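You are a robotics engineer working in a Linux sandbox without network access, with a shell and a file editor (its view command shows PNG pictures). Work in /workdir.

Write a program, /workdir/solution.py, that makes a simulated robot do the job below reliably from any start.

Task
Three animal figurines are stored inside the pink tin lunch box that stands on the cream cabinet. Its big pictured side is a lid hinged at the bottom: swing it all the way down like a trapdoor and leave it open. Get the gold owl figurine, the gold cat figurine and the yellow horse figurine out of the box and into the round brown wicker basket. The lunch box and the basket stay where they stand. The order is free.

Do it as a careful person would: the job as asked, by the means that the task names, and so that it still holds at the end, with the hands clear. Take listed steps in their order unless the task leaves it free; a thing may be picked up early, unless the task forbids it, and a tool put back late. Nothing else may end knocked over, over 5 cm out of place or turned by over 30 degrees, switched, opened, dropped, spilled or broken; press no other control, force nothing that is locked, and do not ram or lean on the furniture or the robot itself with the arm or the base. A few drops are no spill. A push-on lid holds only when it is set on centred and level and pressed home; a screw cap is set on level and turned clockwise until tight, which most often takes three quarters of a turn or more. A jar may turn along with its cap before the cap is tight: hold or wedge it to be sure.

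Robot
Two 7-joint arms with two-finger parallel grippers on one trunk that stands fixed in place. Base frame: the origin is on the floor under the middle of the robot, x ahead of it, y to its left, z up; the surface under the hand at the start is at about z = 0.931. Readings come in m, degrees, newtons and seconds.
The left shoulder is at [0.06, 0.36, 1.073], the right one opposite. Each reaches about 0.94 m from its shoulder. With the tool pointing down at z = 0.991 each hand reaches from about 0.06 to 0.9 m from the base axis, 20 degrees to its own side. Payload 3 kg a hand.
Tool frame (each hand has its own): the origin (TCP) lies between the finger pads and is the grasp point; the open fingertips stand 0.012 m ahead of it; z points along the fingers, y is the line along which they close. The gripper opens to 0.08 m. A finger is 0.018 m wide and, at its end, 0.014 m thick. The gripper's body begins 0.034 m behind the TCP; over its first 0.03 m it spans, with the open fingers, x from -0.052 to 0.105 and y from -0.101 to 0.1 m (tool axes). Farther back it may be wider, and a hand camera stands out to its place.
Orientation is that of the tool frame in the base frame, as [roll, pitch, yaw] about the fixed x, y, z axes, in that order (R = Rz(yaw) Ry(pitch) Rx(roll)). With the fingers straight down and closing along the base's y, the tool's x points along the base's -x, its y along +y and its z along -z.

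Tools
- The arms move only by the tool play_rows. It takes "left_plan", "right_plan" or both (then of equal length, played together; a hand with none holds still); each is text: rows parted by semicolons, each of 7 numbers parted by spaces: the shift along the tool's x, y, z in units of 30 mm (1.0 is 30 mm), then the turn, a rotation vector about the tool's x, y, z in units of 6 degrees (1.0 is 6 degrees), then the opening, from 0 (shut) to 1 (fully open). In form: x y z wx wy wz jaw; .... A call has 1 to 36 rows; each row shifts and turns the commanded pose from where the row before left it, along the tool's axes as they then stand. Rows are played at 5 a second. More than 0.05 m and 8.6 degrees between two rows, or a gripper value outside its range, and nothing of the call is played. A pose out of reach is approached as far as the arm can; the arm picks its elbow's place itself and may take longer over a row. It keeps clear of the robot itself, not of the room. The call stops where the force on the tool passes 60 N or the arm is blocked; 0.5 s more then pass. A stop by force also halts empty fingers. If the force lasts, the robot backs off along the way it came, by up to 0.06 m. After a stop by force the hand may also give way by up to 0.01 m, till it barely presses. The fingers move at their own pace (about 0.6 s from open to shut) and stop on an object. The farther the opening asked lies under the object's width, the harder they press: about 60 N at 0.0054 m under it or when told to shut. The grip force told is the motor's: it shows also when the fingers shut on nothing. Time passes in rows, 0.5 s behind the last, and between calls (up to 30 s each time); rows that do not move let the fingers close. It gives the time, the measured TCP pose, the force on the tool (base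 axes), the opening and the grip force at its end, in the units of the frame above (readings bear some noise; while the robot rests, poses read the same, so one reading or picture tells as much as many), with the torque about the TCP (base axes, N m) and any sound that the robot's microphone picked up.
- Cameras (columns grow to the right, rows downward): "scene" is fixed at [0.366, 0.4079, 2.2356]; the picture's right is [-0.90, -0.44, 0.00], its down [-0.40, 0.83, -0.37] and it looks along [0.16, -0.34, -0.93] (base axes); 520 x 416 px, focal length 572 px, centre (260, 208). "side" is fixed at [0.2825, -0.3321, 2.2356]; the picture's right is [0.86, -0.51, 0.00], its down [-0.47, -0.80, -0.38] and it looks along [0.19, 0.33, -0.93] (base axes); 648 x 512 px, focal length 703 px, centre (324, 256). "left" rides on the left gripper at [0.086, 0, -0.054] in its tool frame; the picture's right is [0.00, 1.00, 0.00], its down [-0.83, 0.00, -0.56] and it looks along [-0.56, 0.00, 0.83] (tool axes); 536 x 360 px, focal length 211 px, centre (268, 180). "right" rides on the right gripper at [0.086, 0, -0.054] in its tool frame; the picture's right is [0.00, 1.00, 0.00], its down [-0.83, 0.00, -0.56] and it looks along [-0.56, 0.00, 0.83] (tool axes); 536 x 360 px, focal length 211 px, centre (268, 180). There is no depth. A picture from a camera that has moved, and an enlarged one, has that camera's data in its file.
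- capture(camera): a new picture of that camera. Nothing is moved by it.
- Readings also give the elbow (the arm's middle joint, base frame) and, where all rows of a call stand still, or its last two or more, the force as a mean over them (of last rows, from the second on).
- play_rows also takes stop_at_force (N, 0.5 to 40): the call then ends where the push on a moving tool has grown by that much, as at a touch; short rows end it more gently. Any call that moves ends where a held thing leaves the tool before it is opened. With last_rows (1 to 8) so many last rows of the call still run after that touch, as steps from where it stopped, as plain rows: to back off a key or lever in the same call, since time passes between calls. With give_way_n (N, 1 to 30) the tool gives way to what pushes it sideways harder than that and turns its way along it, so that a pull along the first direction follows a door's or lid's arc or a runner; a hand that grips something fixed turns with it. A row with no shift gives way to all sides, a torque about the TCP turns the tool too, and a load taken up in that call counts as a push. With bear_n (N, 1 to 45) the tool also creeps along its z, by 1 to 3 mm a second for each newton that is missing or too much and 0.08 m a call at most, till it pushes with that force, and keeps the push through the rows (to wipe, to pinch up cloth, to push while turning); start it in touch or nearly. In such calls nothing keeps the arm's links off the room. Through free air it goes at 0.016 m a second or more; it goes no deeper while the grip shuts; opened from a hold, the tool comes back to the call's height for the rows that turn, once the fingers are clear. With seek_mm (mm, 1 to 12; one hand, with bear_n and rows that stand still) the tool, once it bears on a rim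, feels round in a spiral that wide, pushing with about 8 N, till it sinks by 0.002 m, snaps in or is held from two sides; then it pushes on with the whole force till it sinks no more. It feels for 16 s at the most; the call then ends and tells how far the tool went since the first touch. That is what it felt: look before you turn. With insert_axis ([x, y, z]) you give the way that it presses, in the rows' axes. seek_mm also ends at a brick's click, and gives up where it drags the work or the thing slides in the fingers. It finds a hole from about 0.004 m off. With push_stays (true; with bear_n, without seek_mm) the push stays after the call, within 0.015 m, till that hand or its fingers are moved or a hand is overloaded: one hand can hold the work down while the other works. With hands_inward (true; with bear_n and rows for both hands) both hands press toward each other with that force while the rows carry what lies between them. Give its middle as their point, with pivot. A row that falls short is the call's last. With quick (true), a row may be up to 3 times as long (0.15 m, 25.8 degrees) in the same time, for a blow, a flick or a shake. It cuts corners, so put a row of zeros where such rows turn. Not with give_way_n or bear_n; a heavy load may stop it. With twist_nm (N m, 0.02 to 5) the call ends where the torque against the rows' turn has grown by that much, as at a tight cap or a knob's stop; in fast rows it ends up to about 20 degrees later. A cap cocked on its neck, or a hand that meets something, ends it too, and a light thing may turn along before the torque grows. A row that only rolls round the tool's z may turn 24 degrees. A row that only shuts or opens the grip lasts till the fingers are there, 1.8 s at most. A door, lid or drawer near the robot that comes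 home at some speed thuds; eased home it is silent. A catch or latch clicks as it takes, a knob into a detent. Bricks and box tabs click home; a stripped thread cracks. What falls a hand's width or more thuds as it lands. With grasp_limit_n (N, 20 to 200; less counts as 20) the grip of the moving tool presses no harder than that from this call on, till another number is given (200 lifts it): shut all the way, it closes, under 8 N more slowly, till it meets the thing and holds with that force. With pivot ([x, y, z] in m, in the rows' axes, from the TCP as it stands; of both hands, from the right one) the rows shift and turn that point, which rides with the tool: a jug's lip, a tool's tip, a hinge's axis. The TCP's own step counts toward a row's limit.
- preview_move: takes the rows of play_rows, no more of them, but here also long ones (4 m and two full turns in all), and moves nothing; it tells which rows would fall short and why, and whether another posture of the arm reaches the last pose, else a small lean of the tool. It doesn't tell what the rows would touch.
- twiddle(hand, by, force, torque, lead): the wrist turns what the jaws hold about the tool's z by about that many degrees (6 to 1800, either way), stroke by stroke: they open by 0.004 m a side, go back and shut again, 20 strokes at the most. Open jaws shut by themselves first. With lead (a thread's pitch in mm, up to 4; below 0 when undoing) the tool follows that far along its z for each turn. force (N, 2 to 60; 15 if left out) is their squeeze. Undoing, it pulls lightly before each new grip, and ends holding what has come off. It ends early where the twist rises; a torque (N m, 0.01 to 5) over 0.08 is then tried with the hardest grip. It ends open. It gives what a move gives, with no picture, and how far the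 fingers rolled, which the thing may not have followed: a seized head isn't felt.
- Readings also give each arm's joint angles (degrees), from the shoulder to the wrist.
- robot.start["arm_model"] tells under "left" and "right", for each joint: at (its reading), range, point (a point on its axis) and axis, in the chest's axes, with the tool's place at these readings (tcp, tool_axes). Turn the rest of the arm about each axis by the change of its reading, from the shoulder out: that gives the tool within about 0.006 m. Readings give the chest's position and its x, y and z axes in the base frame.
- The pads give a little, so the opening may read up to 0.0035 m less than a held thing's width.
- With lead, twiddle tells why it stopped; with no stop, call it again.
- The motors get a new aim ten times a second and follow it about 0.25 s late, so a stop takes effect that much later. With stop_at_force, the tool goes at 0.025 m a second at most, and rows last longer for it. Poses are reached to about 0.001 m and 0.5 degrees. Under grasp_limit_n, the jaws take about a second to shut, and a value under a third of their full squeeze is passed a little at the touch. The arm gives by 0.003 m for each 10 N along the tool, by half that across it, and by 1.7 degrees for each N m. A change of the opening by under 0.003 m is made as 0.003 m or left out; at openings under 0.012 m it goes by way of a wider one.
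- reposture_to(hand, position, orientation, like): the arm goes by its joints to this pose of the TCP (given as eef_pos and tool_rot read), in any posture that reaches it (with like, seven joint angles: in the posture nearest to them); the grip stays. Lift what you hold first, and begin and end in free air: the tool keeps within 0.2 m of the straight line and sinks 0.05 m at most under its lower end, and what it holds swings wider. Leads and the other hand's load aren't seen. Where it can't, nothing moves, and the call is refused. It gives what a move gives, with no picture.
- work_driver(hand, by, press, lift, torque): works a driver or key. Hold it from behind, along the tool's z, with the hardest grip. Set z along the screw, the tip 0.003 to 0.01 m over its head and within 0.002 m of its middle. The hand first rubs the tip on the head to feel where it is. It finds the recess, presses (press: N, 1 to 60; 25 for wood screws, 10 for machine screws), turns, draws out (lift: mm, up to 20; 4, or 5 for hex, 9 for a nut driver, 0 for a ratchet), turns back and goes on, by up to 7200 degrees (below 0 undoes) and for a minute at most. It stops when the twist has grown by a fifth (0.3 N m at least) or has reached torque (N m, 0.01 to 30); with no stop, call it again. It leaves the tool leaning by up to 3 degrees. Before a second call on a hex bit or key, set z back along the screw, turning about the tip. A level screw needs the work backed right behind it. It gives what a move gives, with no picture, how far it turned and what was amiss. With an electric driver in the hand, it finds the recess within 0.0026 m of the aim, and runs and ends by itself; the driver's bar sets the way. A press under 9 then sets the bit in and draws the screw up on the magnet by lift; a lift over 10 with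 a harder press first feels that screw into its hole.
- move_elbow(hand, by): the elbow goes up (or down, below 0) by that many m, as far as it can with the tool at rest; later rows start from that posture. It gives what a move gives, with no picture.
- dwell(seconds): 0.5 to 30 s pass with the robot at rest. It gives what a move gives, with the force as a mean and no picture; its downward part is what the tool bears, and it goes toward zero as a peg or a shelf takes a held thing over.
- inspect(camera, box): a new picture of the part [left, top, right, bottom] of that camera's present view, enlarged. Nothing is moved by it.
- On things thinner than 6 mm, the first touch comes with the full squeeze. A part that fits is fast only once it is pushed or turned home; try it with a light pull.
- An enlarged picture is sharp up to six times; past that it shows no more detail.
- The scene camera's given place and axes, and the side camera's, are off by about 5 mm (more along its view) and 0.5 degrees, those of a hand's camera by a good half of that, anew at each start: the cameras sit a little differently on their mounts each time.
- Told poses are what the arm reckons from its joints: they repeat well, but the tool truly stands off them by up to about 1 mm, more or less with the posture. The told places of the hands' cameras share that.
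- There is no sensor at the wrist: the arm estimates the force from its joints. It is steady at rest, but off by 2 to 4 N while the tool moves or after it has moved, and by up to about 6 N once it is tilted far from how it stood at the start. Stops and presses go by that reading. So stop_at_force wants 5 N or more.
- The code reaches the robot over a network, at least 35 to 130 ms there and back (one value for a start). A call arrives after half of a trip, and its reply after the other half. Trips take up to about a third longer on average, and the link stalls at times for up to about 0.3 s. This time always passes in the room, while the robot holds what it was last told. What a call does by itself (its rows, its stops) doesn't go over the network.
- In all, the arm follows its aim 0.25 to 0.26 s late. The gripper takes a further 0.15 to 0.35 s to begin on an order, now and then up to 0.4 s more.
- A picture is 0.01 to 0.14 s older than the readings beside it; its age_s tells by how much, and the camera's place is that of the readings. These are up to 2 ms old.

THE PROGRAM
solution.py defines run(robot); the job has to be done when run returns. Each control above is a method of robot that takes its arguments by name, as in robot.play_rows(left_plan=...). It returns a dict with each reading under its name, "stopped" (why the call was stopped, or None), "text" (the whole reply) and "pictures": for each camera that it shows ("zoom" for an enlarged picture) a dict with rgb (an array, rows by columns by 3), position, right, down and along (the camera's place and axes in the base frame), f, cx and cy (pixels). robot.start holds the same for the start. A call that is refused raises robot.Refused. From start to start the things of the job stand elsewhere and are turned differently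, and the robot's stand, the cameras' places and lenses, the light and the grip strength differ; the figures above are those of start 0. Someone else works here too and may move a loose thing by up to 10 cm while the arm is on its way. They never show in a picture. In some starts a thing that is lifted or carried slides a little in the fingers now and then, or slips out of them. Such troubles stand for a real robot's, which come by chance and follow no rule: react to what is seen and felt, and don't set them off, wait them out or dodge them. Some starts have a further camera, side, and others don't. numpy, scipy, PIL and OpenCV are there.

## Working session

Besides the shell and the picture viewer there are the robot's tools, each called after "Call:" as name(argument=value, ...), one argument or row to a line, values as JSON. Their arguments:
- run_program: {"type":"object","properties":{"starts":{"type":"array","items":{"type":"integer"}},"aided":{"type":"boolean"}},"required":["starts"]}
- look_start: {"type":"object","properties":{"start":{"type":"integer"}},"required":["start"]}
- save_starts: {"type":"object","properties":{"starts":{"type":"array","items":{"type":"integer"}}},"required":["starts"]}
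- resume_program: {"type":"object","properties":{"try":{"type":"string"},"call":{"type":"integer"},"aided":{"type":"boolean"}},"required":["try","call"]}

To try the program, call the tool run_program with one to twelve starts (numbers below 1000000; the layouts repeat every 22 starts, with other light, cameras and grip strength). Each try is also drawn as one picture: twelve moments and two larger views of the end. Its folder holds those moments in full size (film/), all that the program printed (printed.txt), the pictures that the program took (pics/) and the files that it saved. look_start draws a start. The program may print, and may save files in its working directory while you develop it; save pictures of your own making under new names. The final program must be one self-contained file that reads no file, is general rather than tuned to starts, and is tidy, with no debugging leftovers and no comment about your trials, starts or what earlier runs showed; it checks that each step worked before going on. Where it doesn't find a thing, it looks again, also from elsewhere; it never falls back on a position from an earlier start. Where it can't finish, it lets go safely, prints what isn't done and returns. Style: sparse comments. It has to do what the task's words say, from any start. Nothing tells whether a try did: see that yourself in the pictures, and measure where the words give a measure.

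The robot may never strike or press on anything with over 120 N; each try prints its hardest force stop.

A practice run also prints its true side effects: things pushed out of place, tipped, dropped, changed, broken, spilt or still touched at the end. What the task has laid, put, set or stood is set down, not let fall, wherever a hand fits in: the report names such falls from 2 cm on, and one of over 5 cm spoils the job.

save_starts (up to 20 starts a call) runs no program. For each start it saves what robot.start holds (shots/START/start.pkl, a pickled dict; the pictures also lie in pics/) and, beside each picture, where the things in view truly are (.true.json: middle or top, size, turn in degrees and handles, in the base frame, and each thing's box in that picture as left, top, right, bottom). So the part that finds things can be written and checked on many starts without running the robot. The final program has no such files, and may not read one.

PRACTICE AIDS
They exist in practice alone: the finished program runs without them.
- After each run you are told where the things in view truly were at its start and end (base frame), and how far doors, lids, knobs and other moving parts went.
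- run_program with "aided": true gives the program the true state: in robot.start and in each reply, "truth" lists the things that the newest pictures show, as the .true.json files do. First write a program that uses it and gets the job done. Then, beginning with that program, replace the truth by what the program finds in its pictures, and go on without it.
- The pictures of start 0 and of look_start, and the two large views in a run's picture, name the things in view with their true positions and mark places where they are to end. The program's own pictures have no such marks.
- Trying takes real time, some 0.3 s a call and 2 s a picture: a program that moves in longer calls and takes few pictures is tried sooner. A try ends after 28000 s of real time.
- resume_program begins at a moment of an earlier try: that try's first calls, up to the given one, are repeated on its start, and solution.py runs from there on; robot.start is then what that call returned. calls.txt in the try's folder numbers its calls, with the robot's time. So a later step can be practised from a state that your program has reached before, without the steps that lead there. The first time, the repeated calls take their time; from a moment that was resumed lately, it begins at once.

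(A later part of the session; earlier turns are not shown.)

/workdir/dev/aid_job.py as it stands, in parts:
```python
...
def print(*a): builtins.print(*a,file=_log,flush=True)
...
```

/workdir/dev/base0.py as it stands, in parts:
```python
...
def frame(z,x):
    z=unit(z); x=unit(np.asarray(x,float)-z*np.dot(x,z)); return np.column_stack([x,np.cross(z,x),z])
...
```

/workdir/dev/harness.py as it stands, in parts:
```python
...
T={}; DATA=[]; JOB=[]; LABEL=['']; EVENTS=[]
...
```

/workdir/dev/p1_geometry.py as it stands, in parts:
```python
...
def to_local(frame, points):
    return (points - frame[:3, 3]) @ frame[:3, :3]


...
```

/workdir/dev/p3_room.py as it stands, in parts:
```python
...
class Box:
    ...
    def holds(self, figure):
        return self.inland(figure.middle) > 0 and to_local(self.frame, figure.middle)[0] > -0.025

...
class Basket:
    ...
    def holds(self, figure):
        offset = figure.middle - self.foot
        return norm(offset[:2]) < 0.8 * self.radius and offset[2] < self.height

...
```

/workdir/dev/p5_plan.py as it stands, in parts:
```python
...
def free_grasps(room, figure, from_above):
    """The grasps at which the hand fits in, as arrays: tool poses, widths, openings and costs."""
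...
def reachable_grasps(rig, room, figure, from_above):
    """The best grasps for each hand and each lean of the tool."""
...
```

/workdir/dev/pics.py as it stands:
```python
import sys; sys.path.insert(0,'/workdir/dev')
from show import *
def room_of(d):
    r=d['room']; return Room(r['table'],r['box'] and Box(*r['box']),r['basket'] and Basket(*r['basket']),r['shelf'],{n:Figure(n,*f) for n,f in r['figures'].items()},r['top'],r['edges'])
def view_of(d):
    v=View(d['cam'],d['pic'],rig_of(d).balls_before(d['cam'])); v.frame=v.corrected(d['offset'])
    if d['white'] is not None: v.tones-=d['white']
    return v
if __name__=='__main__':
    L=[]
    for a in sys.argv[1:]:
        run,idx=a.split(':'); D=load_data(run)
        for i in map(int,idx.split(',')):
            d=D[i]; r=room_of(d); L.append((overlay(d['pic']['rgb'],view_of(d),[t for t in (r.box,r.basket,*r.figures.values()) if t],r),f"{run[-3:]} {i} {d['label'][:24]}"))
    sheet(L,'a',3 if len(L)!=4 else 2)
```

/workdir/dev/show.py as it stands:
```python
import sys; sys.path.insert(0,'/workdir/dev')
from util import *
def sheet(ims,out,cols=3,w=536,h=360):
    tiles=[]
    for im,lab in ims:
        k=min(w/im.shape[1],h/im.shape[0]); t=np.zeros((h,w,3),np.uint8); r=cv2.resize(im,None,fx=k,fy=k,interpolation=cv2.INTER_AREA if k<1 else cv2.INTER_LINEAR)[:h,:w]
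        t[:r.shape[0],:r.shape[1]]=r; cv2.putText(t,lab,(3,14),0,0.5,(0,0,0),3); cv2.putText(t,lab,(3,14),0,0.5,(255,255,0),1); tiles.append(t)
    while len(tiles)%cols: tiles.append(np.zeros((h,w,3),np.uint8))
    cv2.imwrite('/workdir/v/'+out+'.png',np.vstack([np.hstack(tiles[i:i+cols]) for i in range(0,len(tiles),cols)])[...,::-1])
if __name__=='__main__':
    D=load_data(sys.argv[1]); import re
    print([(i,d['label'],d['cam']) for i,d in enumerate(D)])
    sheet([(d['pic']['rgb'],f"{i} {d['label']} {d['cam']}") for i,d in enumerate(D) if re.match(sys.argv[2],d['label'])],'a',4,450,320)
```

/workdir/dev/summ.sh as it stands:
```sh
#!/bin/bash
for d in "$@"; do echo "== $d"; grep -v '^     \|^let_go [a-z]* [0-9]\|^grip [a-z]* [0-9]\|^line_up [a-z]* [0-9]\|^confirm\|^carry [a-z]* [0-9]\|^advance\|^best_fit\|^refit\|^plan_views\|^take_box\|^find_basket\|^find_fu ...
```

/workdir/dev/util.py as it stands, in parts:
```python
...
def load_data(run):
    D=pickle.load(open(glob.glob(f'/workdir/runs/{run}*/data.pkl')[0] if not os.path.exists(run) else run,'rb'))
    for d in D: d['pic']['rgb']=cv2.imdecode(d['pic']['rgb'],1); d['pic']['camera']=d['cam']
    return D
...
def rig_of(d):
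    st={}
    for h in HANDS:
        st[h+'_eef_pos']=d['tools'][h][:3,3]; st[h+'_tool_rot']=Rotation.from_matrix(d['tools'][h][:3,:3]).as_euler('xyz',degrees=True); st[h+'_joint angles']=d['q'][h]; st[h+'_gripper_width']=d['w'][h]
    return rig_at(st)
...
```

Call:
run_program(
  starts=[48,49,50,52,53,55,56,57,58,59,60,51],
  aided=true,
)

```text
start 48: the program ran to its end; ended at 296 s after 211 calls; force stops 0; side effects: none; picture: runs/012_start48/film.png
truly, at the start (base frame, m): lunch box lid middle [0.767, 0.038, 1.017], turned to 7.0 degrees (shut 0.0, open 90.0); owl figurine middle [0.808, 0.1, 0.971], turned -94.0 degrees; wicker basket middle [0.761, -0.239, 0.972], turned -166.0 degrees; horse figurine middle [0.811, 0.035, 0.967], turned -94.0 degrees; cat figurine middle [0.799, -0.029, 0.974], turned -94.0 degrees; paperback book middle [0.608, 0.463, 1.052], turned -4.0 degrees; paperback book middle [0.614, 0.486, 1.052], turned -4.0 degrees; paperback book middle [0.615, 0.509, 1.052], turned -4.0 degrees; paperback book middle [0.611, 0.533, 1.052], turned -4.0 degrees; paperback book middle [0.616, 0.557, 1.052], turned -4.0 degrees; paperback book middle [0.616, 0.581, 1.052], turned -4.0 degrees
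truly, at the end (base frame, m): lunch box lid middle [0.692, 0.044, 0.932], turned to 88.2 degrees (shut 0.0, open 90.0); owl figurine middle [0.778, -0.22, 0.973], turned -95.0 degrees; wicker basket middle [0.754, -0.239, 0.972], turned -163.0 degrees; horse figurine middle [0.768, -0.267, 0.969], turned -96.0 degrees; cat figurine middle [0.726, -0.229, 0.976], turned -92.0 degrees; paperback book middle [0.608, 0.463, 1.052], turned -4.0 degrees; paperback book middle [0.614, 0.486, 1.052], turned -4.0 degrees; paperback book middle [0.615, 0.509, 1.052], turned -4.0 degrees; paperback book middle [0.611, 0.533, 1.052], turned -4.0 degrees; paperback book middle [0.616, 0.557, 1.052], turned -4.0 degrees; paperback book middle [0.616, 0.581, 1.052], turned -4.0 degrees; paperback book middle [0.62, 0.605, 1.052], turned -4.0 degrees
truly, parts that move: lunch box lid turns from 0 (shut) to 90 (open) degrees: 7 at the start, 7 to 88.2 on the way, 88.2 at the end
events: [] cpu 37

start 49: the program ran to its end; ended at 336 s after 249 calls; force stops 0; side effects: none; picture: runs/012_start49/film.png
truly, at the start (base frame, m): lunch box lid middle [0.537, 0.092, 1.018], turned to 7.0 degrees (shut 0.0, open 90.0); owl figurine middle [0.575, 0.154, 0.975], turned -94.0 degrees; wicker basket middle [0.602, -0.223, 0.978], turned 134.0 degrees; horse figurine middle [0.578, 0.089, 0.971], turned -94.0 degrees; cat figurine middle [0.567, 0.024, 0.978], turned -94.0 degrees; lunch box middle [0.591, 0.088, 1.03], turned -94.0 degrees; paperback book middle [0.525, 0.447, 1.063], turned -4.0 degrees; paperback book middle [0.532, 0.469, 1.063], turned -4.0 degrees; paperback book middle [0.532, 0.493, 1.063], turned -4.0 degrees; paperback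 book middle [0.528, 0.516, 1.063], turned -4.0 degrees; paperback book middle [0.533, 0.541, 1.063], turned -4.0 degrees; paperback book middle [0.533, 0.564, 1.063], turned -4.0 degrees
truly, at the end (base frame, m): lunch box lid middle [0.465, 0.097, 0.937], turned to 88.2 degrees (shut 0.0, open 90.0); owl figurine middle [0.605, -0.196, 0.977], turned -94.0 degrees; wicker basket middle [0.6, -0.224, 0.978], turned 135.0 degrees; horse figurine middle [0.561, -0.224, 0.973], turned -101.0 degrees; cat figurine middle [0.614, -0.252, 0.98], turned -94.0 degrees; paperback book middle [0.525, 0.447, 1.063], turned -4.0 degrees; paperback book middle [0.532, 0.469, 1.063], turned -4.0 degrees; paperback book middle [0.532, 0.493, 1.063], turned -4.0 degrees; paperback book middle [0.528, 0.516, 1.063], turned -4.0 degrees; paperback book middle [0.533, 0.541, 1.063], turned -4.0 degrees; paperback book middle [0.533, 0.564, 1.063], turned -4.0 degrees; paperback book middle [0.538, 0.589, 1.063], turned -4.0 degrees; paperback book middle [0.541, 0.612, 1.063], turned -4.0 degrees
truly, parts that move: lunch box lid turns from 0 (shut) to 90 (open) degrees: 7 at the start, 7 to 88.2 on the way, 88.2 at the end
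events: ["#84 line_up horse: the horse isn't where it was"] cpu 67

start 50: the program ran to its end; ended at 387 s after 273 calls; force stops 0; side effects: none; picture: runs/012_start50/film.png
truly, at the start (base frame, m): lunch box lid middle [0.592, 0.112, 1.015], turned to 7.0 degrees (shut 0.0, open 90.0); owl figurine middle [0.631, 0.175, 0.97], turned -94.0 degrees; wicker basket middle [0.491, -0.219, 0.975], turned 17.0 degrees; horse figurine middle [0.635, 0.109, 0.966], turned -94.0 degrees; cat figurine middle [0.623, 0.045, 0.973], turned -94.0 degrees; paperback book middle [0.591, 0.466, 1.057], turned -4.0 degrees; lunch box middle [0.648, 0.109, 1.028], turned -94.0 degrees; paperback book middle [0.597, 0.489, 1.057], turned -4.0 degrees; paperback book middle [0.597, 0.512, 1.057], turned -4.0 degrees; paperback book middle [0.593, 0.535, 1.057], turned -4.0 degrees; paperback book middle [0.598, 0.56, 1.057], turned -4.0 degrees; paperback book middle [0.597, 0.583, 1.057], turned -4.0 degrees
truly, at the end (base frame, m): lunch box lid middle [0.517, 0.117, 0.932], turned to 88.2 degrees (shut 0.0, open 90.0); owl figurine middle [0.473, -0.244, 0.972], turned -97.0 degrees; wicker basket middle [0.49, -0.219, 0.975], turned 17.0 degrees; horse figurine middle [0.47, -0.195, 0.968], turned -75.0 degrees; cat figurine middle [0.52, -0.219, 0.975], turned -93.0 degrees; paperback book middle [0.591, 0.466, 1.057], turned -4.0 degrees; paperback book middle [0.597, 0.489, 1.057], turned -4.0 degrees; paperback book middle [0.597, 0.512, 1.057], turned -4.0 degrees; paperback book middle [0.593, 0.535, 1.057], turned -4.0 degrees; paperback book middle [0.598, 0.56, 1.057], turned -4.0 degrees; paperback book middle [0.597, 0.583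, 1.057], turned -4.0 degrees; paperback book middle [0.601, 0.608, 1.057], turned -4.0 degrees; paperback book middle [0.605, 0.631, 1.057], turned -4.0 degrees
truly, parts that move: lunch box lid turns from 0 (shut) to 90 (open) degrees: 7 at the start, 7 to 88.2 on the way, 88.2 at the end
events: ["#85 line_up horse: the horse isn't where it was"] cpu 86

start 52: the program ran to its end; ended at 293 s after 198 calls; force stops 0; side effects: none; picture: runs/012_start52/film.png
truly, at the start (base frame, m): lunch box lid middle [0.706, 0.277, 1.018], turned to 7.0 degrees (shut 0.0, open 90.0); owl figurine middle [0.735, 0.344, 0.972], turned -86.0 degrees; wicker basket middle [0.849, -0.07, 0.975], turned -46.0 degrees; horse figurine middle [0.748, 0.28, 0.968], turned -86.0 degrees; cat figurine middle [0.745, 0.214, 0.975], turned -86.0 degrees; paperback book middle [0.492, 0.55, 1.057], turned 4.0 degrees; paperback book middle [0.495, 0.574, 1.057], turned 4.0 degrees; paperback book middle [0.492, 0.597, 1.057], turned 4.0 degrees; paperback book middle [0.485, 0.619, 1.057], turned 4.0 degrees; paperback book middle [0.486, 0.645, 1.057], turned 4.0 degrees; paperback book middle [0.483, 0.668, 1.057], turned 4.0 degrees; lunch box middle [0.761, 0.281, 1.03], turned -86.0 degrees
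truly, at the end (base frame, m): lunch box lid middle [0.631, 0.271, 0.935], turned to 88.2 degrees (shut 0.0, open 90.0); owl figurine middle [0.85, -0.103, 0.973], turned -102.0 degrees; wicker basket middle [0.843, -0.072, 0.975], turned -46.0 degrees; horse figurine middle [0.807, -0.074, 0.97], turned -82.0 degrees; cat figurine middle [0.774, 0.222, 0.975], turned -85.0 degrees; paperback book middle [0.492, 0.55, 1.057], turned 4.0 degrees; paperback book middle [0.495, 0.574, 1.057], turned 4.0 degrees; paperback book middle [0.492, 0.597, 1.057], turned 4.0 degrees; paperback book middle [0.485, 0.619, 1.057], turned 4.0 degrees; paperback book middle [0.486, 0.645, 1.057], turned 4.0 degrees; paperback book middle [0.483, 0.668, 1.057], turned 4.0 degrees; paperback book middle [0.483, 0.693, 1.057], turned 4.0 degrees; paperback book middle [0.483, 0.716, 1.057], turned 4.0 degrees
truly, parts that move: lunch box lid turns from 0 (shut) to 90 (open) degrees: 7 at the start, 7 to 88.2 on the way, 88.2 at the end
Not done: the cat isn't in the basket (no way found to take the cat).
events: ["#118 line_up cat: the cat isn't where it was", '#132 plan_transfer : no way found to take the cat', '#132 plan_transfer : no way found to take the cat', '#132 plan_transfer : no way found to take the cat', '#132 plan_transfer : no way found to take the cat', '#132 plan_transfer : no way found to take the cat', '#132 plan_transfer : no way found to take the cat', '#132 plan_transfer : no way found to take the cat', '#132 plan_transfer : no way found to take the cat', '#195 plan_transfer : no way found to take the cat', '#195 plan_transfer : no way found to take the cat', '#195 plan_transfer : no way found to take the cat', '#195 plan_transfer : no way found to take the cat',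 '#195 plan_transfer : no way found to take the cat', '#195 plan_transfer : no way found to take the cat', '#195 plan_transfer : no way found to take the cat', '#195 plan_transfer : no way found to take the cat', '#195 plan_transfer : no way found to take the cat', '#195 plan_transfer : no way found to take the cat'] cpu 56

start 53: the program ran to its end; ended at 349 s after 228 calls; force stops 0; side effects: none; picture: runs/012_start53/film.png
truly, at the start (base frame, m): lunch box lid middle [0.713, 0.106, 1.017], turned to 7.0 degrees (shut 0.0, open 90.0); owl figurine middle [0.749, 0.169, 0.973], turned -92.0 degrees; wicker basket middle [0.691, -0.188, 0.978], turned 18.0 degrees; horse figurine middle [0.754, 0.104, 0.97], turned -92.0 degrees; cat figurine middle [0.746, 0.04, 0.977], turned -92.0 degrees; lunch box middle [0.767, 0.104, 1.029], turned -92.0 degrees
truly, at the end (base frame, m): lunch box lid middle [0.639, 0.108, 0.935], turned to 88.2 degrees (shut 0.0, open 90.0); owl figurine middle [0.685, -0.155, 0.976], turned -93.0 degrees; wicker basket middle [0.691, -0.188, 0.978], turned 18.0 degrees; horse figurine middle [0.715, -0.187, 0.972], turned -91.0 degrees; cat figurine middle [0.676, -0.22, 0.979], turned -90.0 degrees
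truly, parts that move: lunch box lid turns from 0 (shut) to 90 (open) degrees: 7 at the start, 7 to 88.2 on the way, 88.2 at the end
events: [] cpu 71

start 55: the program ran to its end; ended at 322 s after 223 calls; force stops 0; side effects: none; picture: runs/012_start55/film.png
truly, at the start (base frame, m): lunch box lid middle [0.839, 0.191, 1.015], turned to 7.0 degrees (shut 0.0, open 90.0); owl figurine middle [0.876, 0.255, 0.969], turned -92.0 degrees; wicker basket middle [0.775, -0.11, 0.972], turned -139.0 degrees; horse figurine middle [0.882, 0.19, 0.965], turned -92.0 degrees; cat figurine middle [0.872, 0.125, 0.972], turned -92.0 degrees; paperback book middle [0.591, 0.551, 1.056], turned -2.0 degrees; paperback book middle [0.597, 0.574, 1.056], turned -2.0 degrees; paperback book middle [0.596, 0.598, 1.056], turned -2.0 degrees; paperback book middle [0.591, 0.621, 1.056], turned -2.0 degrees; paperback book middle [0.595, 0.646, 1.056], turned -2.0 degrees
truly, at the end (base frame, m): lunch box lid middle [0.765, 0.194, 0.932], turned to 88.2 degrees (shut 0.0, open 90.0); owl figurine middle [0.796, -0.134, 0.971], turned -92.0 degrees; wicker basket middle [0.771, -0.113, 0.971], turned -139.0 degrees; horse figurine middle [0.779, -0.081, 0.967], turned -112.0 degrees; cat figurine middle [0.737, -0.113, 0.974], turned -90.0 degrees; paperback book middle [0.591, 0.551, 1.056], turned -2.0 degrees; paperback book middle [0.597, 0.574, 1.056], turned -2.0 degrees; paperback book middle [0.596, 0.598, 1.056], turned -2.0 degrees; paperback book middle [0.591, 0.621, 1.056], turned -2.0 degrees; paperback book middle [0.595, 0.646, 1.056], turned -2.0 degrees; paperback book middle [0.594, 0.669, 1.056], turned -2.0 degrees
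truly, parts that move: lunch box lid turns from 0 (shut) to 90 (open) degrees: 7 at the start, 7 to 88.2 on the way, 88.2 at the end
events: [] cpu 50

start 56: the program ran to its end; ended at 157 s after 112 calls; force stops 0; side effects: none; picture: runs/012_start56/film.png
truly, at the start (base frame, m): lunch box lid middle [0.762, 0.084, 1.022], turned to 7.0 degrees (shut 0.0, open 90.0); owl figurine middle [0.801, 0.146, 0.976], turned -94.0 degrees; wicker basket middle [0.855, -0.146, 0.982], turned -13.0 degrees; horse figurine middle [0.805, 0.081, 0.972], turned -94.0 degrees; cat figurine middle [0.793, 0.017, 0.979], turned -94.0 degrees; paperback book middle [0.595, 0.482, 1.063], turned -4.0 degrees; paperback book middle [0.601, 0.505, 1.063], turned -4.0 degrees
truly, at the end (base frame, m): lunch box lid middle [0.688, 0.088, 0.939], turned to 88.2 degrees (shut 0.0, open 90.0); owl figurine middle [0.802, 0.146, 0.976], turned -93.0 degrees; wicker basket middle [0.855, -0.146, 0.982], turned -13.0 degrees; horse figurine middle [0.806, 0.081, 0.972], turned -93.0 degrees; cat figurine middle [0.795, 0.017, 0.979], turned -93.0 degrees; paperback book middle [0.595, 0.482, 1.063], turned -4.0 degrees; paperback book middle [0.601, 0.505, 1.063], turned -4.0 degrees; paperback book middle [0.601, 0.528, 1.063], turned -4.0 degrees; paperback book middle [0.596, 0.551, 1.063], turned -4.0 degrees; paperback book middle [0.601, 0.576, 1.063], turned -4.0 degrees; paperback book middle [0.601, 0.599, 1.063], turned -4.0 degrees; paperback book middle [0.605, 0.624, 1.063], turned -4.0 degrees; paperback book middle [0.608, 0.647, 1.063], turned -4.0 degrees
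truly, parts that move: lunch box lid turns from 0 (shut) to 90 (open) degrees: 7 at the start, 7 to 88.2 on the way, 88.2 at the end
Giving up: the arm didn't take up its posture.
Not done: the lid isn't open (it didn't work).
Not done: the horse isn't in the basket (no way found to take the horse).
Not done: the cat isn't in the basket (not finished).
Not done: the owl isn't in the basket (not finished).
events: ["#53 line_up horse: the lunch box isn't as expected", '#68 plan_transfer : no way found to take the horse', '#68 plan_transfer : no way found to take the horse', '#68 plan_transfer : no way found to take the horse', '#68 plan_transfer : no way found to take the horse', '#68 plan_transfer : no way found to take the horse', '#68 plan_transfer : no way found to take the horse', '#68 plan_transfer : no way found to take the horse', '#68 plan_transfer : no way found to take the horse', '#68 plan_transfer : no way found to take the horse', "#74 open_lid : the lunch box isn't as expected", "#79 take_box : the lunch box wasn't found", "#89 take_box : the lunch box wasn't found", "#96 take_box : the lunch box wasn't found", 'refused', 'refused', 'refused', 'refused', 'refused'] cpu 52

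start 57: the program ran to its end; ended at 327 s after 239 calls; force stops 0; side effects: none; picture: runs/012_start57/film.png
truly, at the start (base frame, m): lunch box lid middle [0.664, 0.254, 1.024], turned to 7.0 degrees (shut 0.0, open 90.0); owl figurine middle [0.691, 0.322, 0.979], turned -84.0 degrees; wicker basket middle [0.614, -0.055, 0.982], turned 62.0 degrees; horse figurine middle [0.706, 0.258, 0.976], turned -84.0 degrees; cat figurine middle [0.707, 0.193, 0.983], turned -84.0 degrees; paperback book middle [0.468, 0.587, 1.065], turned 6.0 degrees; compact disc case middle [0.481, 0.666, 1.285], turned -85.0 degrees; compact disc case middle [0.481, 0.666, 1.295], turned -81.0 degrees; compact disc case middle [0.481, 0.666, 1.305], turned -85.0 degrees; compact disc case middle [0.481, 0.666, 1.315], turned -87.0 degrees; paperback book middle [0.47, 0.61, 1.065], turned 6.0 degrees; paperback book middle [0.466, 0.633, 1.065], turned 6.0 degrees; paperback book middle [0.458, 0.656, 1.065], turned 6.0 degrees; paperback book middle [0.459, 0.681, 1.065], turned 6.0 degrees; lunch box middle [0.719, 0.26, 1.037], turned -84.0 degrees; paperback book middle [0.454, 0.704, 1.065], turned 6.0 degrees
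truly, at the end (base frame, m): lunch box lid middle [0.59, 0.245, 0.942], turned to 88.2 degrees (shut 0.0, open 90.0); owl figurine middle [0.579, -0.071, 0.981], turned -39.0 degrees; wicker basket middle [0.613, -0.057, 0.982], turned 64.0 degrees; horse figurine middle [0.618, -0.032, 0.977], turned -82.0 degrees; cat figurine middle [0.626, -0.083, 0.984], turned -76.0 degrees; paperback book middle [0.468, 0.587, 1.065], turned 6.0 degrees; paperback book middle [0.47, 0.61, 1.065], turned 6.0 degrees; compact disc case middle [0.481, 0.666, 1.285], turned -85.0 degrees; compact disc case middle [0.481, 0.666, 1.295], turned -81.0 degrees; compact disc case middle [0.481, 0.666, 1.305], turned -85.0 degrees; paperback book middle [0.466, 0.633, 1.065], turned 6.0 degrees; compact disc case middle [0.481, 0.666, 1.315], turned -87.0 degrees; paperback book middle [0.458, 0.656, 1.065], turned 6.0 degrees; paperback book middle [0.459, 0.681, 1.065], turned 6.0 degrees; paperback book middle [0.454, 0.704, 1.065], turned 6.0 degrees; paperback book middle [0.454, 0.729, 1.065], turned 6.0 degrees
truly, parts that move: lunch box lid turns from 0 (shut) to 90 (open) degrees: 7 at the start, 7 to 88.2 on the way, 88.2 at the end
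events: ["#101 line_up cat: the cat isn't where it was"] cpu 60

start 58: the program ran to its end; ended at 255 s after 182 calls; force stops 0; side effects: none; picture: runs/012_start58/film.png
truly, at the start (base frame, m): lunch box lid middle [0.767, 0.081, 1.014], turned to 7.0 degrees (shut 0.0, open 90.0); owl figurine middle [0.808, 0.143, 0.97], turned -95.0 degrees; wicker basket middle [0.583, -0.144, 0.972], turned 159.0 degrees; horse figurine middle [0.81, 0.077, 0.966], turned -95.0 degrees; cat figurine middle [0.798, 0.013, 0.973], turned -95.0 degrees; compact disc case middle [0.635, 0.495, 1.304], turned -98.0 degrees; compact disc case middle [0.635, 0.495, 1.294], turned -97.0 degrees; compact disc case middle [0.635, 0.495, 1.284], turned -92.0 degrees; compact disc case middle [0.635, 0.495, 1.274], turned -97.0 degrees; paperback book middle [0.606, 0.42, 1.056], turned -5.0 degrees; paperback book middle [0.613, 0.443, 1.056], turned -5.0 degrees; paperback book middle [0.614, 0.466, 1.056], turned -5.0 degrees; paperback book middle [0.61, 0.49, 1.056], turned -5.0 degrees; paperback book middle [0.616, 0.514, 1.056], turned -5.0 degrees; paperback book middle [0.616, 0.538, 1.056], turned -5.0 degrees; paperback book middle [0.621, 0.562, 1.056], turned -5.0 degrees
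truly, at the end (base frame, m): lunch box lid middle [0.693, 0.088, 0.931], turned to 88.2 degrees (shut 0.0, open 90.0); owl figurine middle [0.55, -0.128, 0.972], turned -87.0 degrees; wicker basket middle [0.583, -0.144, 0.972], turned 159.0 degrees; horse figurine middle [0.594, -0.172, 0.968], turned -97.0 degrees; cat figurine middle [0.83, 0.069, 0.973], turned -97.0 degrees; compact disc case middle [0.635, 0.495, 1.274], turned -97.0 degrees; compact disc case middle [0.635, 0.495, 1.284], turned -92.0 degrees; compact disc case middle [0.635, 0.495, 1.294], turned -97.0 degrees; compact disc case middle [0.635, 0.495, 1.304], turned -98.0 degrees; paperback book middle [0.606, 0.42, 1.056], turned -5.0 degrees; paperback book middle [0.613, 0.443, 1.056], turned -5.0 degrees; paperback book middle [0.61, 0.49, 1.056], turned -5.0 degrees; paperback book middle [0.614, 0.466, 1.056], turned -5.0 degrees; paperback book middle [0.616, 0.514, 1.056], turned -5.0 degrees; paperback book middle [0.616, 0.538, 1.056], turned -5.0 degrees; paperback book middle [0.621, 0.562, 1.056], turned -5.0 degrees
truly, parts that move: lunch box lid turns from 0 (shut) to 90 (open) degrees: 7 at the start, 7 to 88.2 on the way, 88.2 at the end
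Not done: the cat isn't in the basket (no way found to take the cat).
events: ["#106 line_up cat: the cat isn't where it was", '#117 plan_transfer : no way found to take the cat', '#117 plan_transfer : no way found to take the cat', '#117 plan_transfer : no way found to take the cat', '#117 plan_transfer : no way found to take the cat', '#117 plan_transfer : no way found to take the cat', '#117 plan_transfer : no way found to take the cat', '#117 plan_transfer : no way found to take the cat', '#117 plan_transfer : no way found to take the cat', '#178 plan_transfer : no way found to take the cat', '#178 plan_transfer : no way found to take the cat', '#178 plan_transfer : no way found to take the cat', '#178 plan_transfer : no way found to take the cat', '#178 plan_transfer : no way found to take the cat', '#178 plan_transfer : no way found to take the cat', '#178 plan_transfer : no way found to take the cat', '#178 plan_transfer : no way found to take the cat', '#178 plan_transfer : no way found to take the cat', '#178 plan_transfer : no way found to take the cat'] cpu 66

start 59: the program ran to its end; ended at 362 s after 256 calls; force stops 0; side effects: none; picture: runs/012_start59/film.png
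truly, at the start (base frame, m): lunch box lid middle [0.617, 0.129, 1.016], turned to 7.0 degrees (shut 0.0, open 90.0); owl figurine middle [0.652, 0.194, 0.97], turned -90.0 degrees; wicker basket middle [0.547, -0.125, 0.975], turned 159.0 degrees; horse figurine middle [0.66, 0.129, 0.966], turned -90.0 degrees; cat figurine middle [0.652, 0.064, 0.973], turned -90.0 degrees; paperback book middle [0.584, 0.482, 1.053], turned 0.0 degrees; paperback book middle [0.588, 0.505, 1.053], turned 0.0 degrees; lunch box middle [0.673, 0.129, 1.029], turned -90.0 degrees; paperback book middle [0.587, 0.528, 1.053], turned 0.0 degrees; paperback book middle [0.581, 0.551, 1.053], turned 0.0 degrees; paperback book middle [0.584, 0.576, 1.053], turned 0.0 degrees; paperback book middle [0.582, 0.6, 1.053], turned 0.0 degrees; paperback book middle [0.585, 0.625, 1.053], turned 0.0 degrees; paperback book middle [0.587, 0.648, 1.053], turned 0.0 degrees
truly, at the end (base frame, m): lunch box lid middle [0.542, 0.129, 0.932], turned to 88.2 degrees (shut 0.0, open 90.0); owl figurine middle [0.577, -0.124, 0.972], turned -81.0 degrees; wicker basket middle [0.547, -0.125, 0.975], turned 159.0 degrees; horse figurine middle [0.493, 0.205, 0.947], turned 102.0 degrees; cat figurine middle [0.529, -0.098, 0.975], turned -90.0 degrees; paperback book middle [0.584, 0.482, 1.053], turned 0.0 degrees; paperback book middle [0.588, 0.505, 1.053], turned 0.0 degrees; paperback book middle [0.587, 0.528, 1.053], turned 0.0 degrees; paperback book middle [0.581, 0.551, 1.053], turned 0.0 degrees; paperback book middle [0.584, 0.576, 1.053], turned 0.0 degrees; paperback book middle [0.582, 0.6, 1.053], turned 0.0 degrees; paperback book middle [0.585, 0.625, 1.053], turned 0.0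 degrees; paperback book middle [0.587, 0.648, 1.053], turned 0.0 degrees
truly, parts that move: lunch box lid turns from 0 (shut) to 90 (open) degrees: 7 at the start, 7 to 88.2 on the way, 88.2 at the end
Not done: the horse isn't in the basket (no way found to take the horse).
events: ['#62 carry horse: stopped in row 7 (left hand): the held thing left the tool; the comman', '#99 carry horse: stopped in row 5 (left hand): the held thing left the tool; the comman', '#123 plan_transfer : no way found to take the horse', '#123 plan_transfer : no way found to take the horse', '#123 plan_transfer : no way found to take the horse', '#123 plan_transfer : no way found to take the horse', '#123 plan_transfer : no way found to take the horse', '#123 plan_transfer : no way found to take the horse', '#253 plan_transfer : no way found to take the horse', '#253 plan_transfer : no way found to take the horse', '#253 plan_transfer : no way found to take the horse', '#253 plan_transfer : no way found to take the horse', '#253 plan_transfer : no way found to take the horse', '#253 plan_transfer : no way found to take the horse', '#253 plan_transfer : no way found to take the horse', '#253 plan_transfer : no way found to take the horse', '#253 plan_transfer : no way found to take the horse', '#253 plan_transfer : no way found to take the horse'] cpu 75

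start 60: the program ran to its end; ended at 282 s after 195 calls; force stops 0; side effects: none; picture: runs/012_start60/film.png
truly, at the start (base frame, m): lunch box lid middle [0.652, 0.126, 1.015], turned to 7.0 degrees (shut 0.0, open 90.0); owl figurine middle [0.687, 0.19, 0.971], turned -90.0 degrees; wicker basket middle [0.653, -0.167, 0.974], turned 17.0 degrees; horse figurine middle [0.695, 0.125, 0.967], turned -90.0 degrees; cat figurine middle [0.687, 0.06, 0.974], turned -90.0 degrees; paperback book middle [0.564, 0.479, 1.055], turned 0.0 degrees; paperback book middle [0.569, 0.502, 1.055], turned 0.0 degrees; paperback book middle [0.568, 0.525, 1.055], turned 0.0 degrees; lunch box middle [0.707, 0.125, 1.028], turned -90.0 degrees; paperback book middle [0.562, 0.549, 1.055], turned 0.0 degrees; paperback book middle [0.565, 0.574, 1.055], turned 0.0 degrees; paperback book middle [0.564, 0.597, 1.055], turned 0.0 degrees; paperback book middle [0.566, 0.622, 1.055], turned 0.0 degrees; paperback book middle [0.568, 0.645, 1.055], turned 0.0 degrees
truly, at the end (base frame, m): lunch box lid middle [0.579, 0.125, 0.933], turned to 88.2 degrees (shut 0.0, open 90.0); owl figurine middle [0.623, -0.181, 0.972], turned -88.0 degrees; wicker basket middle [0.652, -0.166, 0.974], turned 17.0 degrees; horse figurine middle [0.661, -0.141, 0.969], turned -89.0 degrees; cat figurine middle [0.724, 0.054, 0.974], turned -74.0 degrees; paperback book middle [0.564, 0.479, 1.055], turned 0.0 degrees; paperback book middle [0.569, 0.502, 1.055], turned 0.0 degrees; paperback book middle [0.568, 0.525, 1.055], turned 0.0 degrees; paperback book middle [0.562, 0.549, 1.055], turned 0.0 degrees; paperback book middle [0.565, 0.574, 1.055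], turned 0.0 degrees; paperback book middle [0.564, 0.597, 1.055], turned 0.0 degrees; paperback book middle [0.566, 0.622, 1.055], turned 0.0 degrees; paperback book middle [0.568, 0.645, 1.055], turned 0.0 degrees
truly, parts that move: lunch box lid turns from 0 (shut) to 90 (open) degrees: 7 at the start, 7 to 88.2 on the way, 88.2 at the end
Not done: the cat isn't in the basket (no way found to take the cat).
events: ['#114 carry cat: stopped in row 1 (right hand): the held thing left the tool; the comma', '#127 plan_transfer : no way found to take the cat', '#127 plan_transfer : no way found to take the cat', '#127 plan_transfer : no way found to take the cat', '#127 plan_transfer : no way found to take the cat', '#127 plan_transfer : no way found to take the cat', '#127 plan_transfer : no way found to take the cat', '#127 plan_transfer : no way found to take the cat', '#127 plan_transfer : no way found to take the cat', '#193 plan_transfer : no way found to take the cat', '#193 plan_transfer : no way found to take the cat', '#193 plan_transfer : no way found to take the cat', '#193 plan_transfer : no way found to take the cat', '#193 plan_transfer : no way found to take the cat', '#193 plan_transfer : no way found to take the cat', '#193 plan_transfer : no way found to take the cat', '#193 plan_transfer : no way found to take the cat', '#193 plan_transfer : no way found to take the cat', '#193 plan_transfer : no way found to take the cat'] cpu 59

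start 51: the program ran to its end; ended at 330 s after 241 calls; force stops 0; side effects: none; picture: runs/012_start51/film.png
truly, at the start (base frame, m): lunch box lid middle [0.835, 0.092, 1.012], turned to 7.0 degrees (shut 0.0, open 90.0); owl figurine middle [0.874, 0.154, 0.965], turned -94.0 degrees; wicker basket middle [0.81, -0.243, 0.97], turned 4.0 degrees; horse figurine middle [0.877, 0.089, 0.962], turned -94.0 degrees; cat figurine middle [0.864, 0.025, 0.968], turned -94.0 degrees; paperback book middle [0.621, 0.461, 1.052], turned -4.0 degrees; paperback book middle [0.627, 0.484, 1.052], turned -4.0 degrees; paperback book middle [0.627, 0.507, 1.052], turned -4.0 degrees; paperback book middle [0.623, 0.531, 1.052], turned -4.0 degrees; paperback book middle [0.628, 0.556, 1.052], turned -4.0 degrees
truly, at the end (base frame, m): lunch box lid middle [0.762, 0.099, 0.929], turned to 88.2 degrees (shut 0.0, open 90.0); owl figurine middle [0.807, -0.282, 0.967], turned -74.0 degrees; wicker basket middle [0.812, -0.243, 0.97], turned 3.0 degrees; horse figurine middle [0.835, -0.244, 0.963], turned -92.0 degrees; cat figurine middle [0.799, -0.208, 0.97], turned -139.0 degrees; paperback book middle [0.621, 0.461, 1.052], turned -4.0 degrees; paperback book middle [0.627, 0.484, 1.052], turned -4.0 degrees; paperback book middle [0.627, 0.507, 1.052], turned -4.0 degrees; paperback book middle [0.623, 0.531, 1.052], turned -4.0 degrees; paperback book middle [0.628, 0.556, 1.052], turned -4.0 degrees; paperback book middle [0.628, 0.579, 1.052], turned -4.0 degrees
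truly, parts that move: lunch box lid turns from 0 (shut) to 90 (open) degrees: 7 at the start, 7 to 88.2 on the way, 88.2 at the end
events: [] cpu 53
```

```bash
cd /workdir && for s in 52 58 60 59; do dev/summ.sh runs/012_start$s | grep -v "no way found" | cut -c1-150 | grep -B3 -A7 TROUBLE; echo ======; done | head -120
```

```text
compare  0.1s 0.51 horse err [-2.1 -0.7  0.2] 1deg | prior horse err [-0.8 -2.5  0.3] 5deg
plan_transfer  3.4s hand left lean 75 w 0.0288 open 0.0368 fall 0.000 cost 3.0 LID goal [0.586 0.222 1.005]
compare  0.1s 0.05 cat err [-29.2  -7.7  -0.6] 2deg | prior cat err [-29.3  -7.9  -0.8] 2deg
line_up cat TROUBLE the cat isn't where it was
compare  0.1s 0.68 owl err [-1.1 -0.5 -0. ] 0deg | prior owl err [-0.9 -0.2 -0.1] 1deg
find_figure  2.8s 0.77 cat err [ 0.  -0.1 -1. ] 1deg
examine (array([0.737, 0.279, 0.932]), 0.11) 5.0s []
plan_transfer  2.0s hand left lean 80 w 0.0331 open 0.0411 fall 0.000 cost 3.1 LID goal [0.59  0.22  1.001]
compare  0.1s 0.61 owl err [-0.9 -0.2 -0.3] 1deg | prior owl err [-1.1 -0.5 -0. ] 0deg
compare  0.1s 0.71 owl err [-1.6 -0.3  0.8] 1deg | prior owl err [-2.   0.1  0.9] 1deg
plan_transfer  2.0s hand right lean 20 w 0.0331 open 0.0531 fall 0.003 cost 3.0 BASKET goal [ 0.85  -0.104  1.001]
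======
compare  0.1s 0.59 horse err [-6.   0.4 10.5] 2deg | prior horse err [-3.7  0.7 10.7] 3deg
plan_transfer  2.8s hand left lean 50 w 0.0295 open 0.0375 fall 0.000 cost 3.6 LID goal [0.644 0.046 1.003]
compare  0.1s -0.11 cat err [-31.8 -57.5  -0.9] 2deg | prior cat err [-31.4 -56.9  -0.7] 4deg
line_up cat TROUBLE the cat isn't where it was
compare  0.1s 0.64 owl err [-0.9 -0.7 -0.9] 2deg | prior owl err [-1.  -0.4 -1.2] 1deg
find_figure  2.4s 0.71 cat err [ 0.1 -1.  -1.1] 2deg
examine (array([0.798, 0.079, 0.928]), 0.11) 3.2s []
plan_transfer  2.4s hand left lean 80 w 0.0342 open 0.0422 fall 0.000 cost 2.9 LID goal [0.65 0.09 1.  ]
compare  0.1s 0.57 owl err [-2.1 -0.2 -1. ] 0deg | prior owl err [-0.9 -0.7 -0.9] 2deg
compare  0.1s 0.35 owl err [ 4.6 -0.1  3.8] 5deg | prior owl err [5.1 1.1 3.8] 3deg
plan_transfer  4.7s hand left lean 10 w 0.0342 open 0.0542 fall 0.000 cost 1.3 BASKET goal [ 0.55  -0.134  0.997]
======
compare  0.1s 0.63 horse err [-2.8  0.3  0.1] 1deg | prior horse err [-2.9  1.   0.3] 1deg
plan_transfer  3.0s hand right lean 75 w 0.0289 open 0.0349 fall 0.000 cost 3.1 LID goal [0.53  0.084 1.004]
compare  0.1s 0.72 cat err [-0.9  0.5 -1.3] 1deg | prior cat err [-0.1  0.3 -0.9] 1deg
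carry cat TROUBLE stopped in row 1 (right hand): the held thing left the tool; the commanded pose is now the measured one
compare  0.1s 0.60 owl err [-1.3  0.4 -1.2] 1deg | prior owl err [-0.9  0.7 -0.6] 1deg
find_figure  2.5s 0.65 cat err [ 0.5 -0.1 -1.5] 8deg
examine (array([0.683, 0.126, 0.931]), 0.11) 4.2s []
plan_transfer  2.8s hand right lean 80 w 0.0332 open 0.0412 fall 0.000 cost 3.3 LID goal [0.536 0.078 1.   ]
compare  0.1s 0.57 owl err [-2.1 -0.3 -1.2] 1deg | prior owl err [-1.3  0.4 -1.2] 1deg
compare  0.1s 0.68 owl err [-1.8 -0.4 -0. ] 2deg | prior owl err [-0.5  1.3 -0.1] 1deg
plan_transfer  4.6s hand right lean 10 w 0.0332 open 0.0532 fall 0.000 cost 1.4 BASKET goal [ 0.622 -0.178  0.997]
======
examine (array([0.647, 0.129, 0.929]), 0.11) 9.1s []
plan_transfer  1.0s hand left lean 75 w 0.0110 open 0.0310 fall 0.000 cost 0.5 LID goal [0.48  0.082 1.   ]
compare  0.1s 0.78 horse err [-2.3 -0.  -0.5] 0deg | prior horse err [-1.8 -0.3 -0.6] 1deg
carry horse TROUBLE stopped in row 7 (left hand): the held thing left the tool; the commanded pose is now the measured one
compare  0.1s 0.75 cat err [ 1.7 -1.  -1.1] 3deg | prior cat err [-0.  -0.5 -0.5] 1deg
compare  0.1s 0.64 owl err [ 1.  -0.1 -1.3] 1deg | prior owl err [-0.4  0.2 -0.8] 0deg
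find_figure  2.7s 0.70 horse err [-0.8 -0.9  0.5] 2deg
examine (array([0.586, 0.129, 0.989]), 0.19) 4.5s [array([0.5656, 0.1347, 0.9686])]
find_figure  3.0s 0.63 horse err [-0.6 -0.5  1.3] 2deg
examine (array([0.566, 0.135, 0.969]), 0.08) 6.0s []
plan_transfer  1.5s hand left lean 10 w 0.0110 open 0.0310 fall 0.000 cost 1.1 BASKET goal [ 0.542 -0.099  0.997]
compare  0.1s 0.77 horse err [-0.1 -0.3  1.7] 2deg | prior horse err [-0.6 -0.5  1.3] 2deg
carry horse TROUBLE stopped in row 5 (left hand): the held thing left the tool; the commanded pose is now the measured one
compare  0.1s 0.73 cat err [ 2.  -0.7 -0.9] 1deg | prior cat err [ 1.7 -1.  -1.1] 3deg
compare  0.2s 0.65 owl err [ 0.8  0.2 -1.2] 3deg | prior owl err [ 1.  -0.1 -1.3] 1deg
find_figure  3.0s 0.47 horse lying? est [0.498 0.21  0.95 ] up -0.24 true [0.493, 0.205, 0.947] tilt 107
examine (array([0.566, 0.136, 1.067]), 0.19) 5.0s [array([0.4981, 0.2105, 0.9497])]
find_figure  2.5s 0.51 horse lying? est [0.496 0.207 0.948] up -0.18 true [0.493, 0.205, 0.947] tilt 107
examine (array([0.498, 0.21 , 0.95 ]), 0.08) 4.1s []
plan_transfer  3.4s hand right lean 80 w 0.0288 open 0.0368 fall 0.000 cost 2.6 LID goal [0.498 0.083 1.002]
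======
```

```bash
cd /workdir && grep -v "no way\|^     #" runs/012_start56/log.txt | cut -c1-170 | sed -n 28,110p
```

```text
refit  0.2s Box share 0.91 n 44 views 1
best_fit  0.0s Basket share 0.91 n 34
refit  0.0s Basket share 0.85 n 34 views 1
     pic 11 scene 
     pic 12 side 
best_fit  0.4s Basket share 0.74 n 127
refit  0.5s Basket share 0.74 n 127 views 3
check_basket  0.6s box err [ 0.5  0.1 -1.5  0.1  0.3  0.1] true [0.773 0.083] basket err [ 21.7 -23.5  -1.5  -0.3   0.8] true [0.855, -0.146]
plan_views  0.1s left
     pic 13 left 
     pic 14 left zoom
     pic 15 left 
     pic 16 left zoom
best_fit  0.1s Box share 0.92 n 104
refit  0.1s Box share 0.92 n 104 views 2
best_fit  0.1s Basket share 0.78 n 40
refit  0.1s Basket share 0.78 n 40 views 1
     pic 17 scene 
     pic 18 side 
best_fit  0.6s Basket share 0.62 n 221
refit  0.6s Basket share 0.61 n 221 views 4
check_basket  0.8s box err [ 2.5 -0.1 -1.3 -0.1  0.3 -0.3] true [0.774 0.083] basket err [ 21.5 -23.4  -1.5  -0.2   0.8] true [0.855, -0.146]
find_figure  2.3s 0.75 cat err [ 0.6 -0.8 -0.7] 0deg
find_figure  2.6s 0.58 horse err [-0.3 -0.  -0.5] 0deg
find_figure  2.8s 0.64 owl err [ 1.   0.9 -0.6] 0deg
examine (array([0.793, 0.082, 0.936]), 0.11) 8.9s []
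open_lid  10.0s 
plan_transfer  1.0s hand left lean 75 w 0.0109 open 0.0309 fall 0.000 cost 1.0 LID goal [0.622 0.046 1.006]
     pic 19 left 
refit  0.0s Box share 0.62 n 16 views 1
     pic 20 scene 
     pic 21 side 
best_fit  1.9s Box share 0.48 n 165
refit  2.1s Box share 0.48 n 165 views 3
line_up horse TROUBLE the lunch box isn't as expected
advance horse TROUBLE the lunch box isn't as expected
     pic 22 scene 
     pic 23 right 
     pic 24 left 
     pic 25 side 
best_fit  1.2s Box share 0.48 n 217
take_box  0.0s 0.60 box err [ 17.8 -19.9  11.   -0.6  -1.4   0.1] true [0.774 0.083] basket err [ 21.5 -23.4  -1.5  -0.2   0.8] true [0.855, -0.146]
best_fit  0.9s Basket share 0.61 n 194
find_basket  0.9s box err [ 17.8 -19.9  11.   -0.6  -1.4   0.1] true [0.774 0.083] basket err [ 16.4 -19.9  11.   -0.6  -5.2] true [0.855, -0.146]
plan_views  0.2s left
     pic 26 left 
     pic 27 left zoom
     pic 28 left 
     pic 29 left zoom
best_fit  2.3s Box share 0.45 n 401
best_fit  2.4s Box share 0.44 n 372
best_fit  2.4s Box share 0.50 n 392
best_fit  2.4s Box share 0.49 n 371
best_fit  2.4s Box share 0.50 n 361
best_fit  2.4s Box share 0.50 n 361
take_box  0.0s 0.50 box err [ 21.5 -24.3   9.8   0.2  -0.8 -78.3] true [0.774 0.083] basket err [ 16.4 -19.9  11.   -0.6  -5.2] true [0.855, -0.146]
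best_fit  1.4s Basket share 0.54 n 292
find_basket  1.4s box err [ 21.5 -24.3   9.8   0.2  -0.8 -78.3] true [0.774 0.083] basket err [-7.2  3.5  9.8 -1.7 -6. ] true [0.855, -0.146]
survey  19.3s box err [ 21.5 -24.3   9.8   0.2  -0.8 -78.3] true [0.774 0.083] basket err [-7.2  3.5  9.8 -1.7 -6. ] true [0.855, -0.146]
plan_lid  0.3s ((10, 0.075, 1), 'left')
     pic 30 left 
best_fit  0.7s Box share 0.44 n 94
refit  0.8s Box share 0.44 n 94 views 1
     pic 31 scene 
     pic 32 side 
best_fit  2.1s Box share 0.44 n 158
refit  2.2s Box share 0.46 n 157 views 3
open_lid  TROUBLE the lunch box isn't as expected
     pic 33 scene 
     pic 34 right 
     pic 35 left 
     pic 36 side 
best_fit  1.1s Box share 0.39 n 198
take_box  TROUBLE the lunch box wasn't found
survey  TROUBLE the lunch box wasn't found
     pic 37 scene 
     pic 38 right 
     pic 39 left 
     pic 40 side 
best_fit  1.2s Box share 0.19 n 344
take_box  TROUBLE the lunch box wasn't found
survey  TROUBLE the lunch box wasn't found
     pic 41 scene 
```

```bash
cd /workdir && export OMP_NUM_THREADS=1 && grep -v "no way\|^     #" runs/012_start56/log.txt | cut -c1-170 | sed -n 1,28p; grep '!!' runs/012_start56/log.txt | cut -c1-300; python dev/pics.py 012_start56:2,5,20,21; python - <<'E'
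import pickle
D=pickle.load(open('runs/012_start56/data.pkl','rb'))
for i in (2,5,11,12,10): print(i,D[i]['cam'],D[i]['offset'].round(4))
E
```

```text
     pic 0 left 
best_fit  0.0s Fingers share 1.00 n 60
     pic 1 right 
best_fit  0.0s Fingers share 1.00 n 60
     pic 2 scene 
     pic 3 right 
     pic 4 left 
     pic 5 side 
best_fit  1.2s Box share 0.47 n 294
take_box  0.0s 0.76 box err [-1.  -0.3  0.  -0.1  0.7 -0.3] true [0.773 0.083]
find_furniture  0.0s (array([-0.287,  0.279,  0.   ]), array([-0.335,  0.23 , -0.385]))
best_fit  0.1s Basket share 0.70 n 247
find_basket  0.1s box err [-1.  -0.3  0.  -0.1  0.7 -0.3] true [0.773 0.083] basket err [-1.7 -0.9  0.  -1.8  1.8] true [0.855, -0.146]
plan_views  0.2s left
     pic 6 left 
     pic 7 left zoom
     pic 8 left 
     pic 9 left zoom
best_fit  0.3s Box share 0.81 n 490
take_box  0.0s 0.81 box err [-0.   0.2 -1.5 -0.1  0.3 -0.1] true [0.773 0.083] basket err [-1.7 -0.9  0.  -1.8  1.8] true [0.855, -0.146]
best_fit  0.1s Basket share 0.76 n 351
find_basket  0.1s box err [-0.   0.2 -1.5 -0.1  0.3 -0.1] true [0.773 0.083] basket err [ 0.9 -0.5 -1.5 -0.3  1. ] true [0.855, -0.146]
find_furniture  0.0s (array([-0.287,  0.279,  0.   ]), array([-0.335,  0.23 , -0.385]))
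survey  3.2s box err [-0.   0.2 -1.5 -0.1  0.3 -0.1] true [0.773 0.083] basket err [ 0.9 -0.5 -1.5 -0.3  1. ] true [0.855, -0.146]
plan_lid  0.3s ((10, -0.075, 1), 'left')
     pic 10 left 
best_fit  0.2s Box share 0.91 n 44
refit  0.2s Box share 0.91 n 44 views 1
   !! reposture_to was refused: it found no way there; nothing moved
   !! reposture_to was refused: it found no way there; nothing moved
   !! reposture_to was refused: it found no way there; nothing moved
   !! reposture_to was refused: it found no way there; nothing moved
   !! reposture_to was refused: it found no way there; nothing moved
2 scene [0. 0. 0. 0. 0. 0.]
5 side [0. 0. 0. 0. 0. 0.]
11 scene [ 0.0012 -0.0005 -0.0003  0.0799  0.183   0.0438]
12 side [ 0.0004  0.0027 -0.0021 -0.2781  0.016  -0.128 ]
10 left [-0.0005  0.0009 -0.0007  0.1327  0.0097  0.0396]
```

View /workdir/v/a.png

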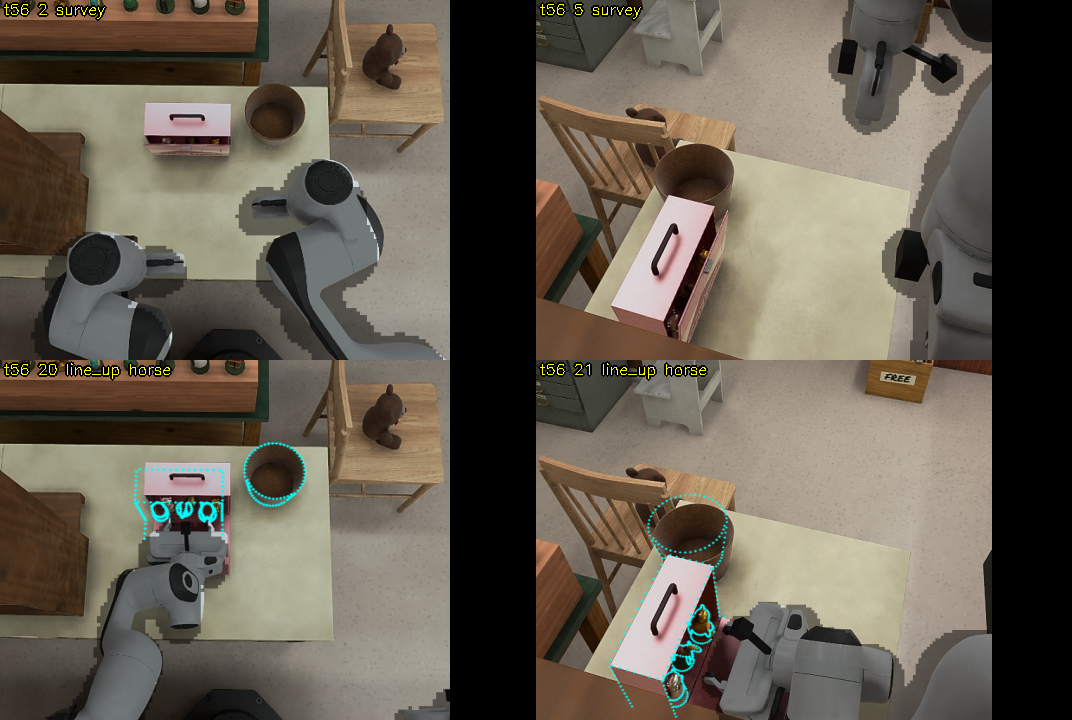

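```bash
cd /workdir && export OMP_NUM_THREADS=1 && cat > dev/t7.py <<'E'
from pics import *
for run,name in (('012_start52','cat'),('012_start58','cat'),('012_start60','cat'),('012_start59','horse')):
    d=load_data(run)[-1]; room=room_of(d); rig=rig_of(d); f=room.figures[name]
    print(run,to_local(room.box.frame,f.frame[:3,3]),room.box.scale,room.box.holds(f))
    for above in ((False,) if room.box.holds(f) else (True,False)):
        tools,w,o,c=free_grasps(room,f,above); print(' free',above,len(tools))
        for t,cc in list(zip(tools,c))[:6]:
            z=room.box.frame[:3,:3].T@t[:3,:3]; print('    tilt%3.0f xz%+.1f yaw%4.0f h%.3f c%.1f'%(np.degrees(np.arccos(-z[2,2])),z[2,0],np.degrees(np.arctan(-z[0,1]/z[1,1])),t[2,3]-room.table,cc))
        g=reachable_grasps(rig,room,f,above); print(' reach',len(g))
E
cd dev && python t7.py; cd ..; python dev/pics.py 012_start59:$(grep -B8 "0.51 horse lying" runs/012_start59/log.txt | grep -o "pic [0-9]* [a-z]* zoom" | awk '{print $2}' | paste -sd,),$(grep -B14 "0.47 horse lying" runs/012_start59/log.txt | grep -o "pic [0-9]* [a-z]* zoom" | awk '{print $2}' | paste -sd,) || grep -B25 "0.51 horse lying" runs/012_start59/log.txt | grep pic
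```

```text
012_start52 [ 0.0518 -0.0612 -0.0027] 1.0025099263872146 True
 free False 0
 reach 0
012_start58 [ 0.0511 -0.0078 -0.0022] 1.0048285086372857 True
 free False 0
 reach 0
012_start60 [ 0.0609 -0.0704 -0.0026] 0.993619820674784 True
 free False 0
 reach 0
012_start59 [-0.1024  0.0592  0.0239] 1.0091857943786053 False
 free True 0
 reach 0
 free False 0
 reach 0
```

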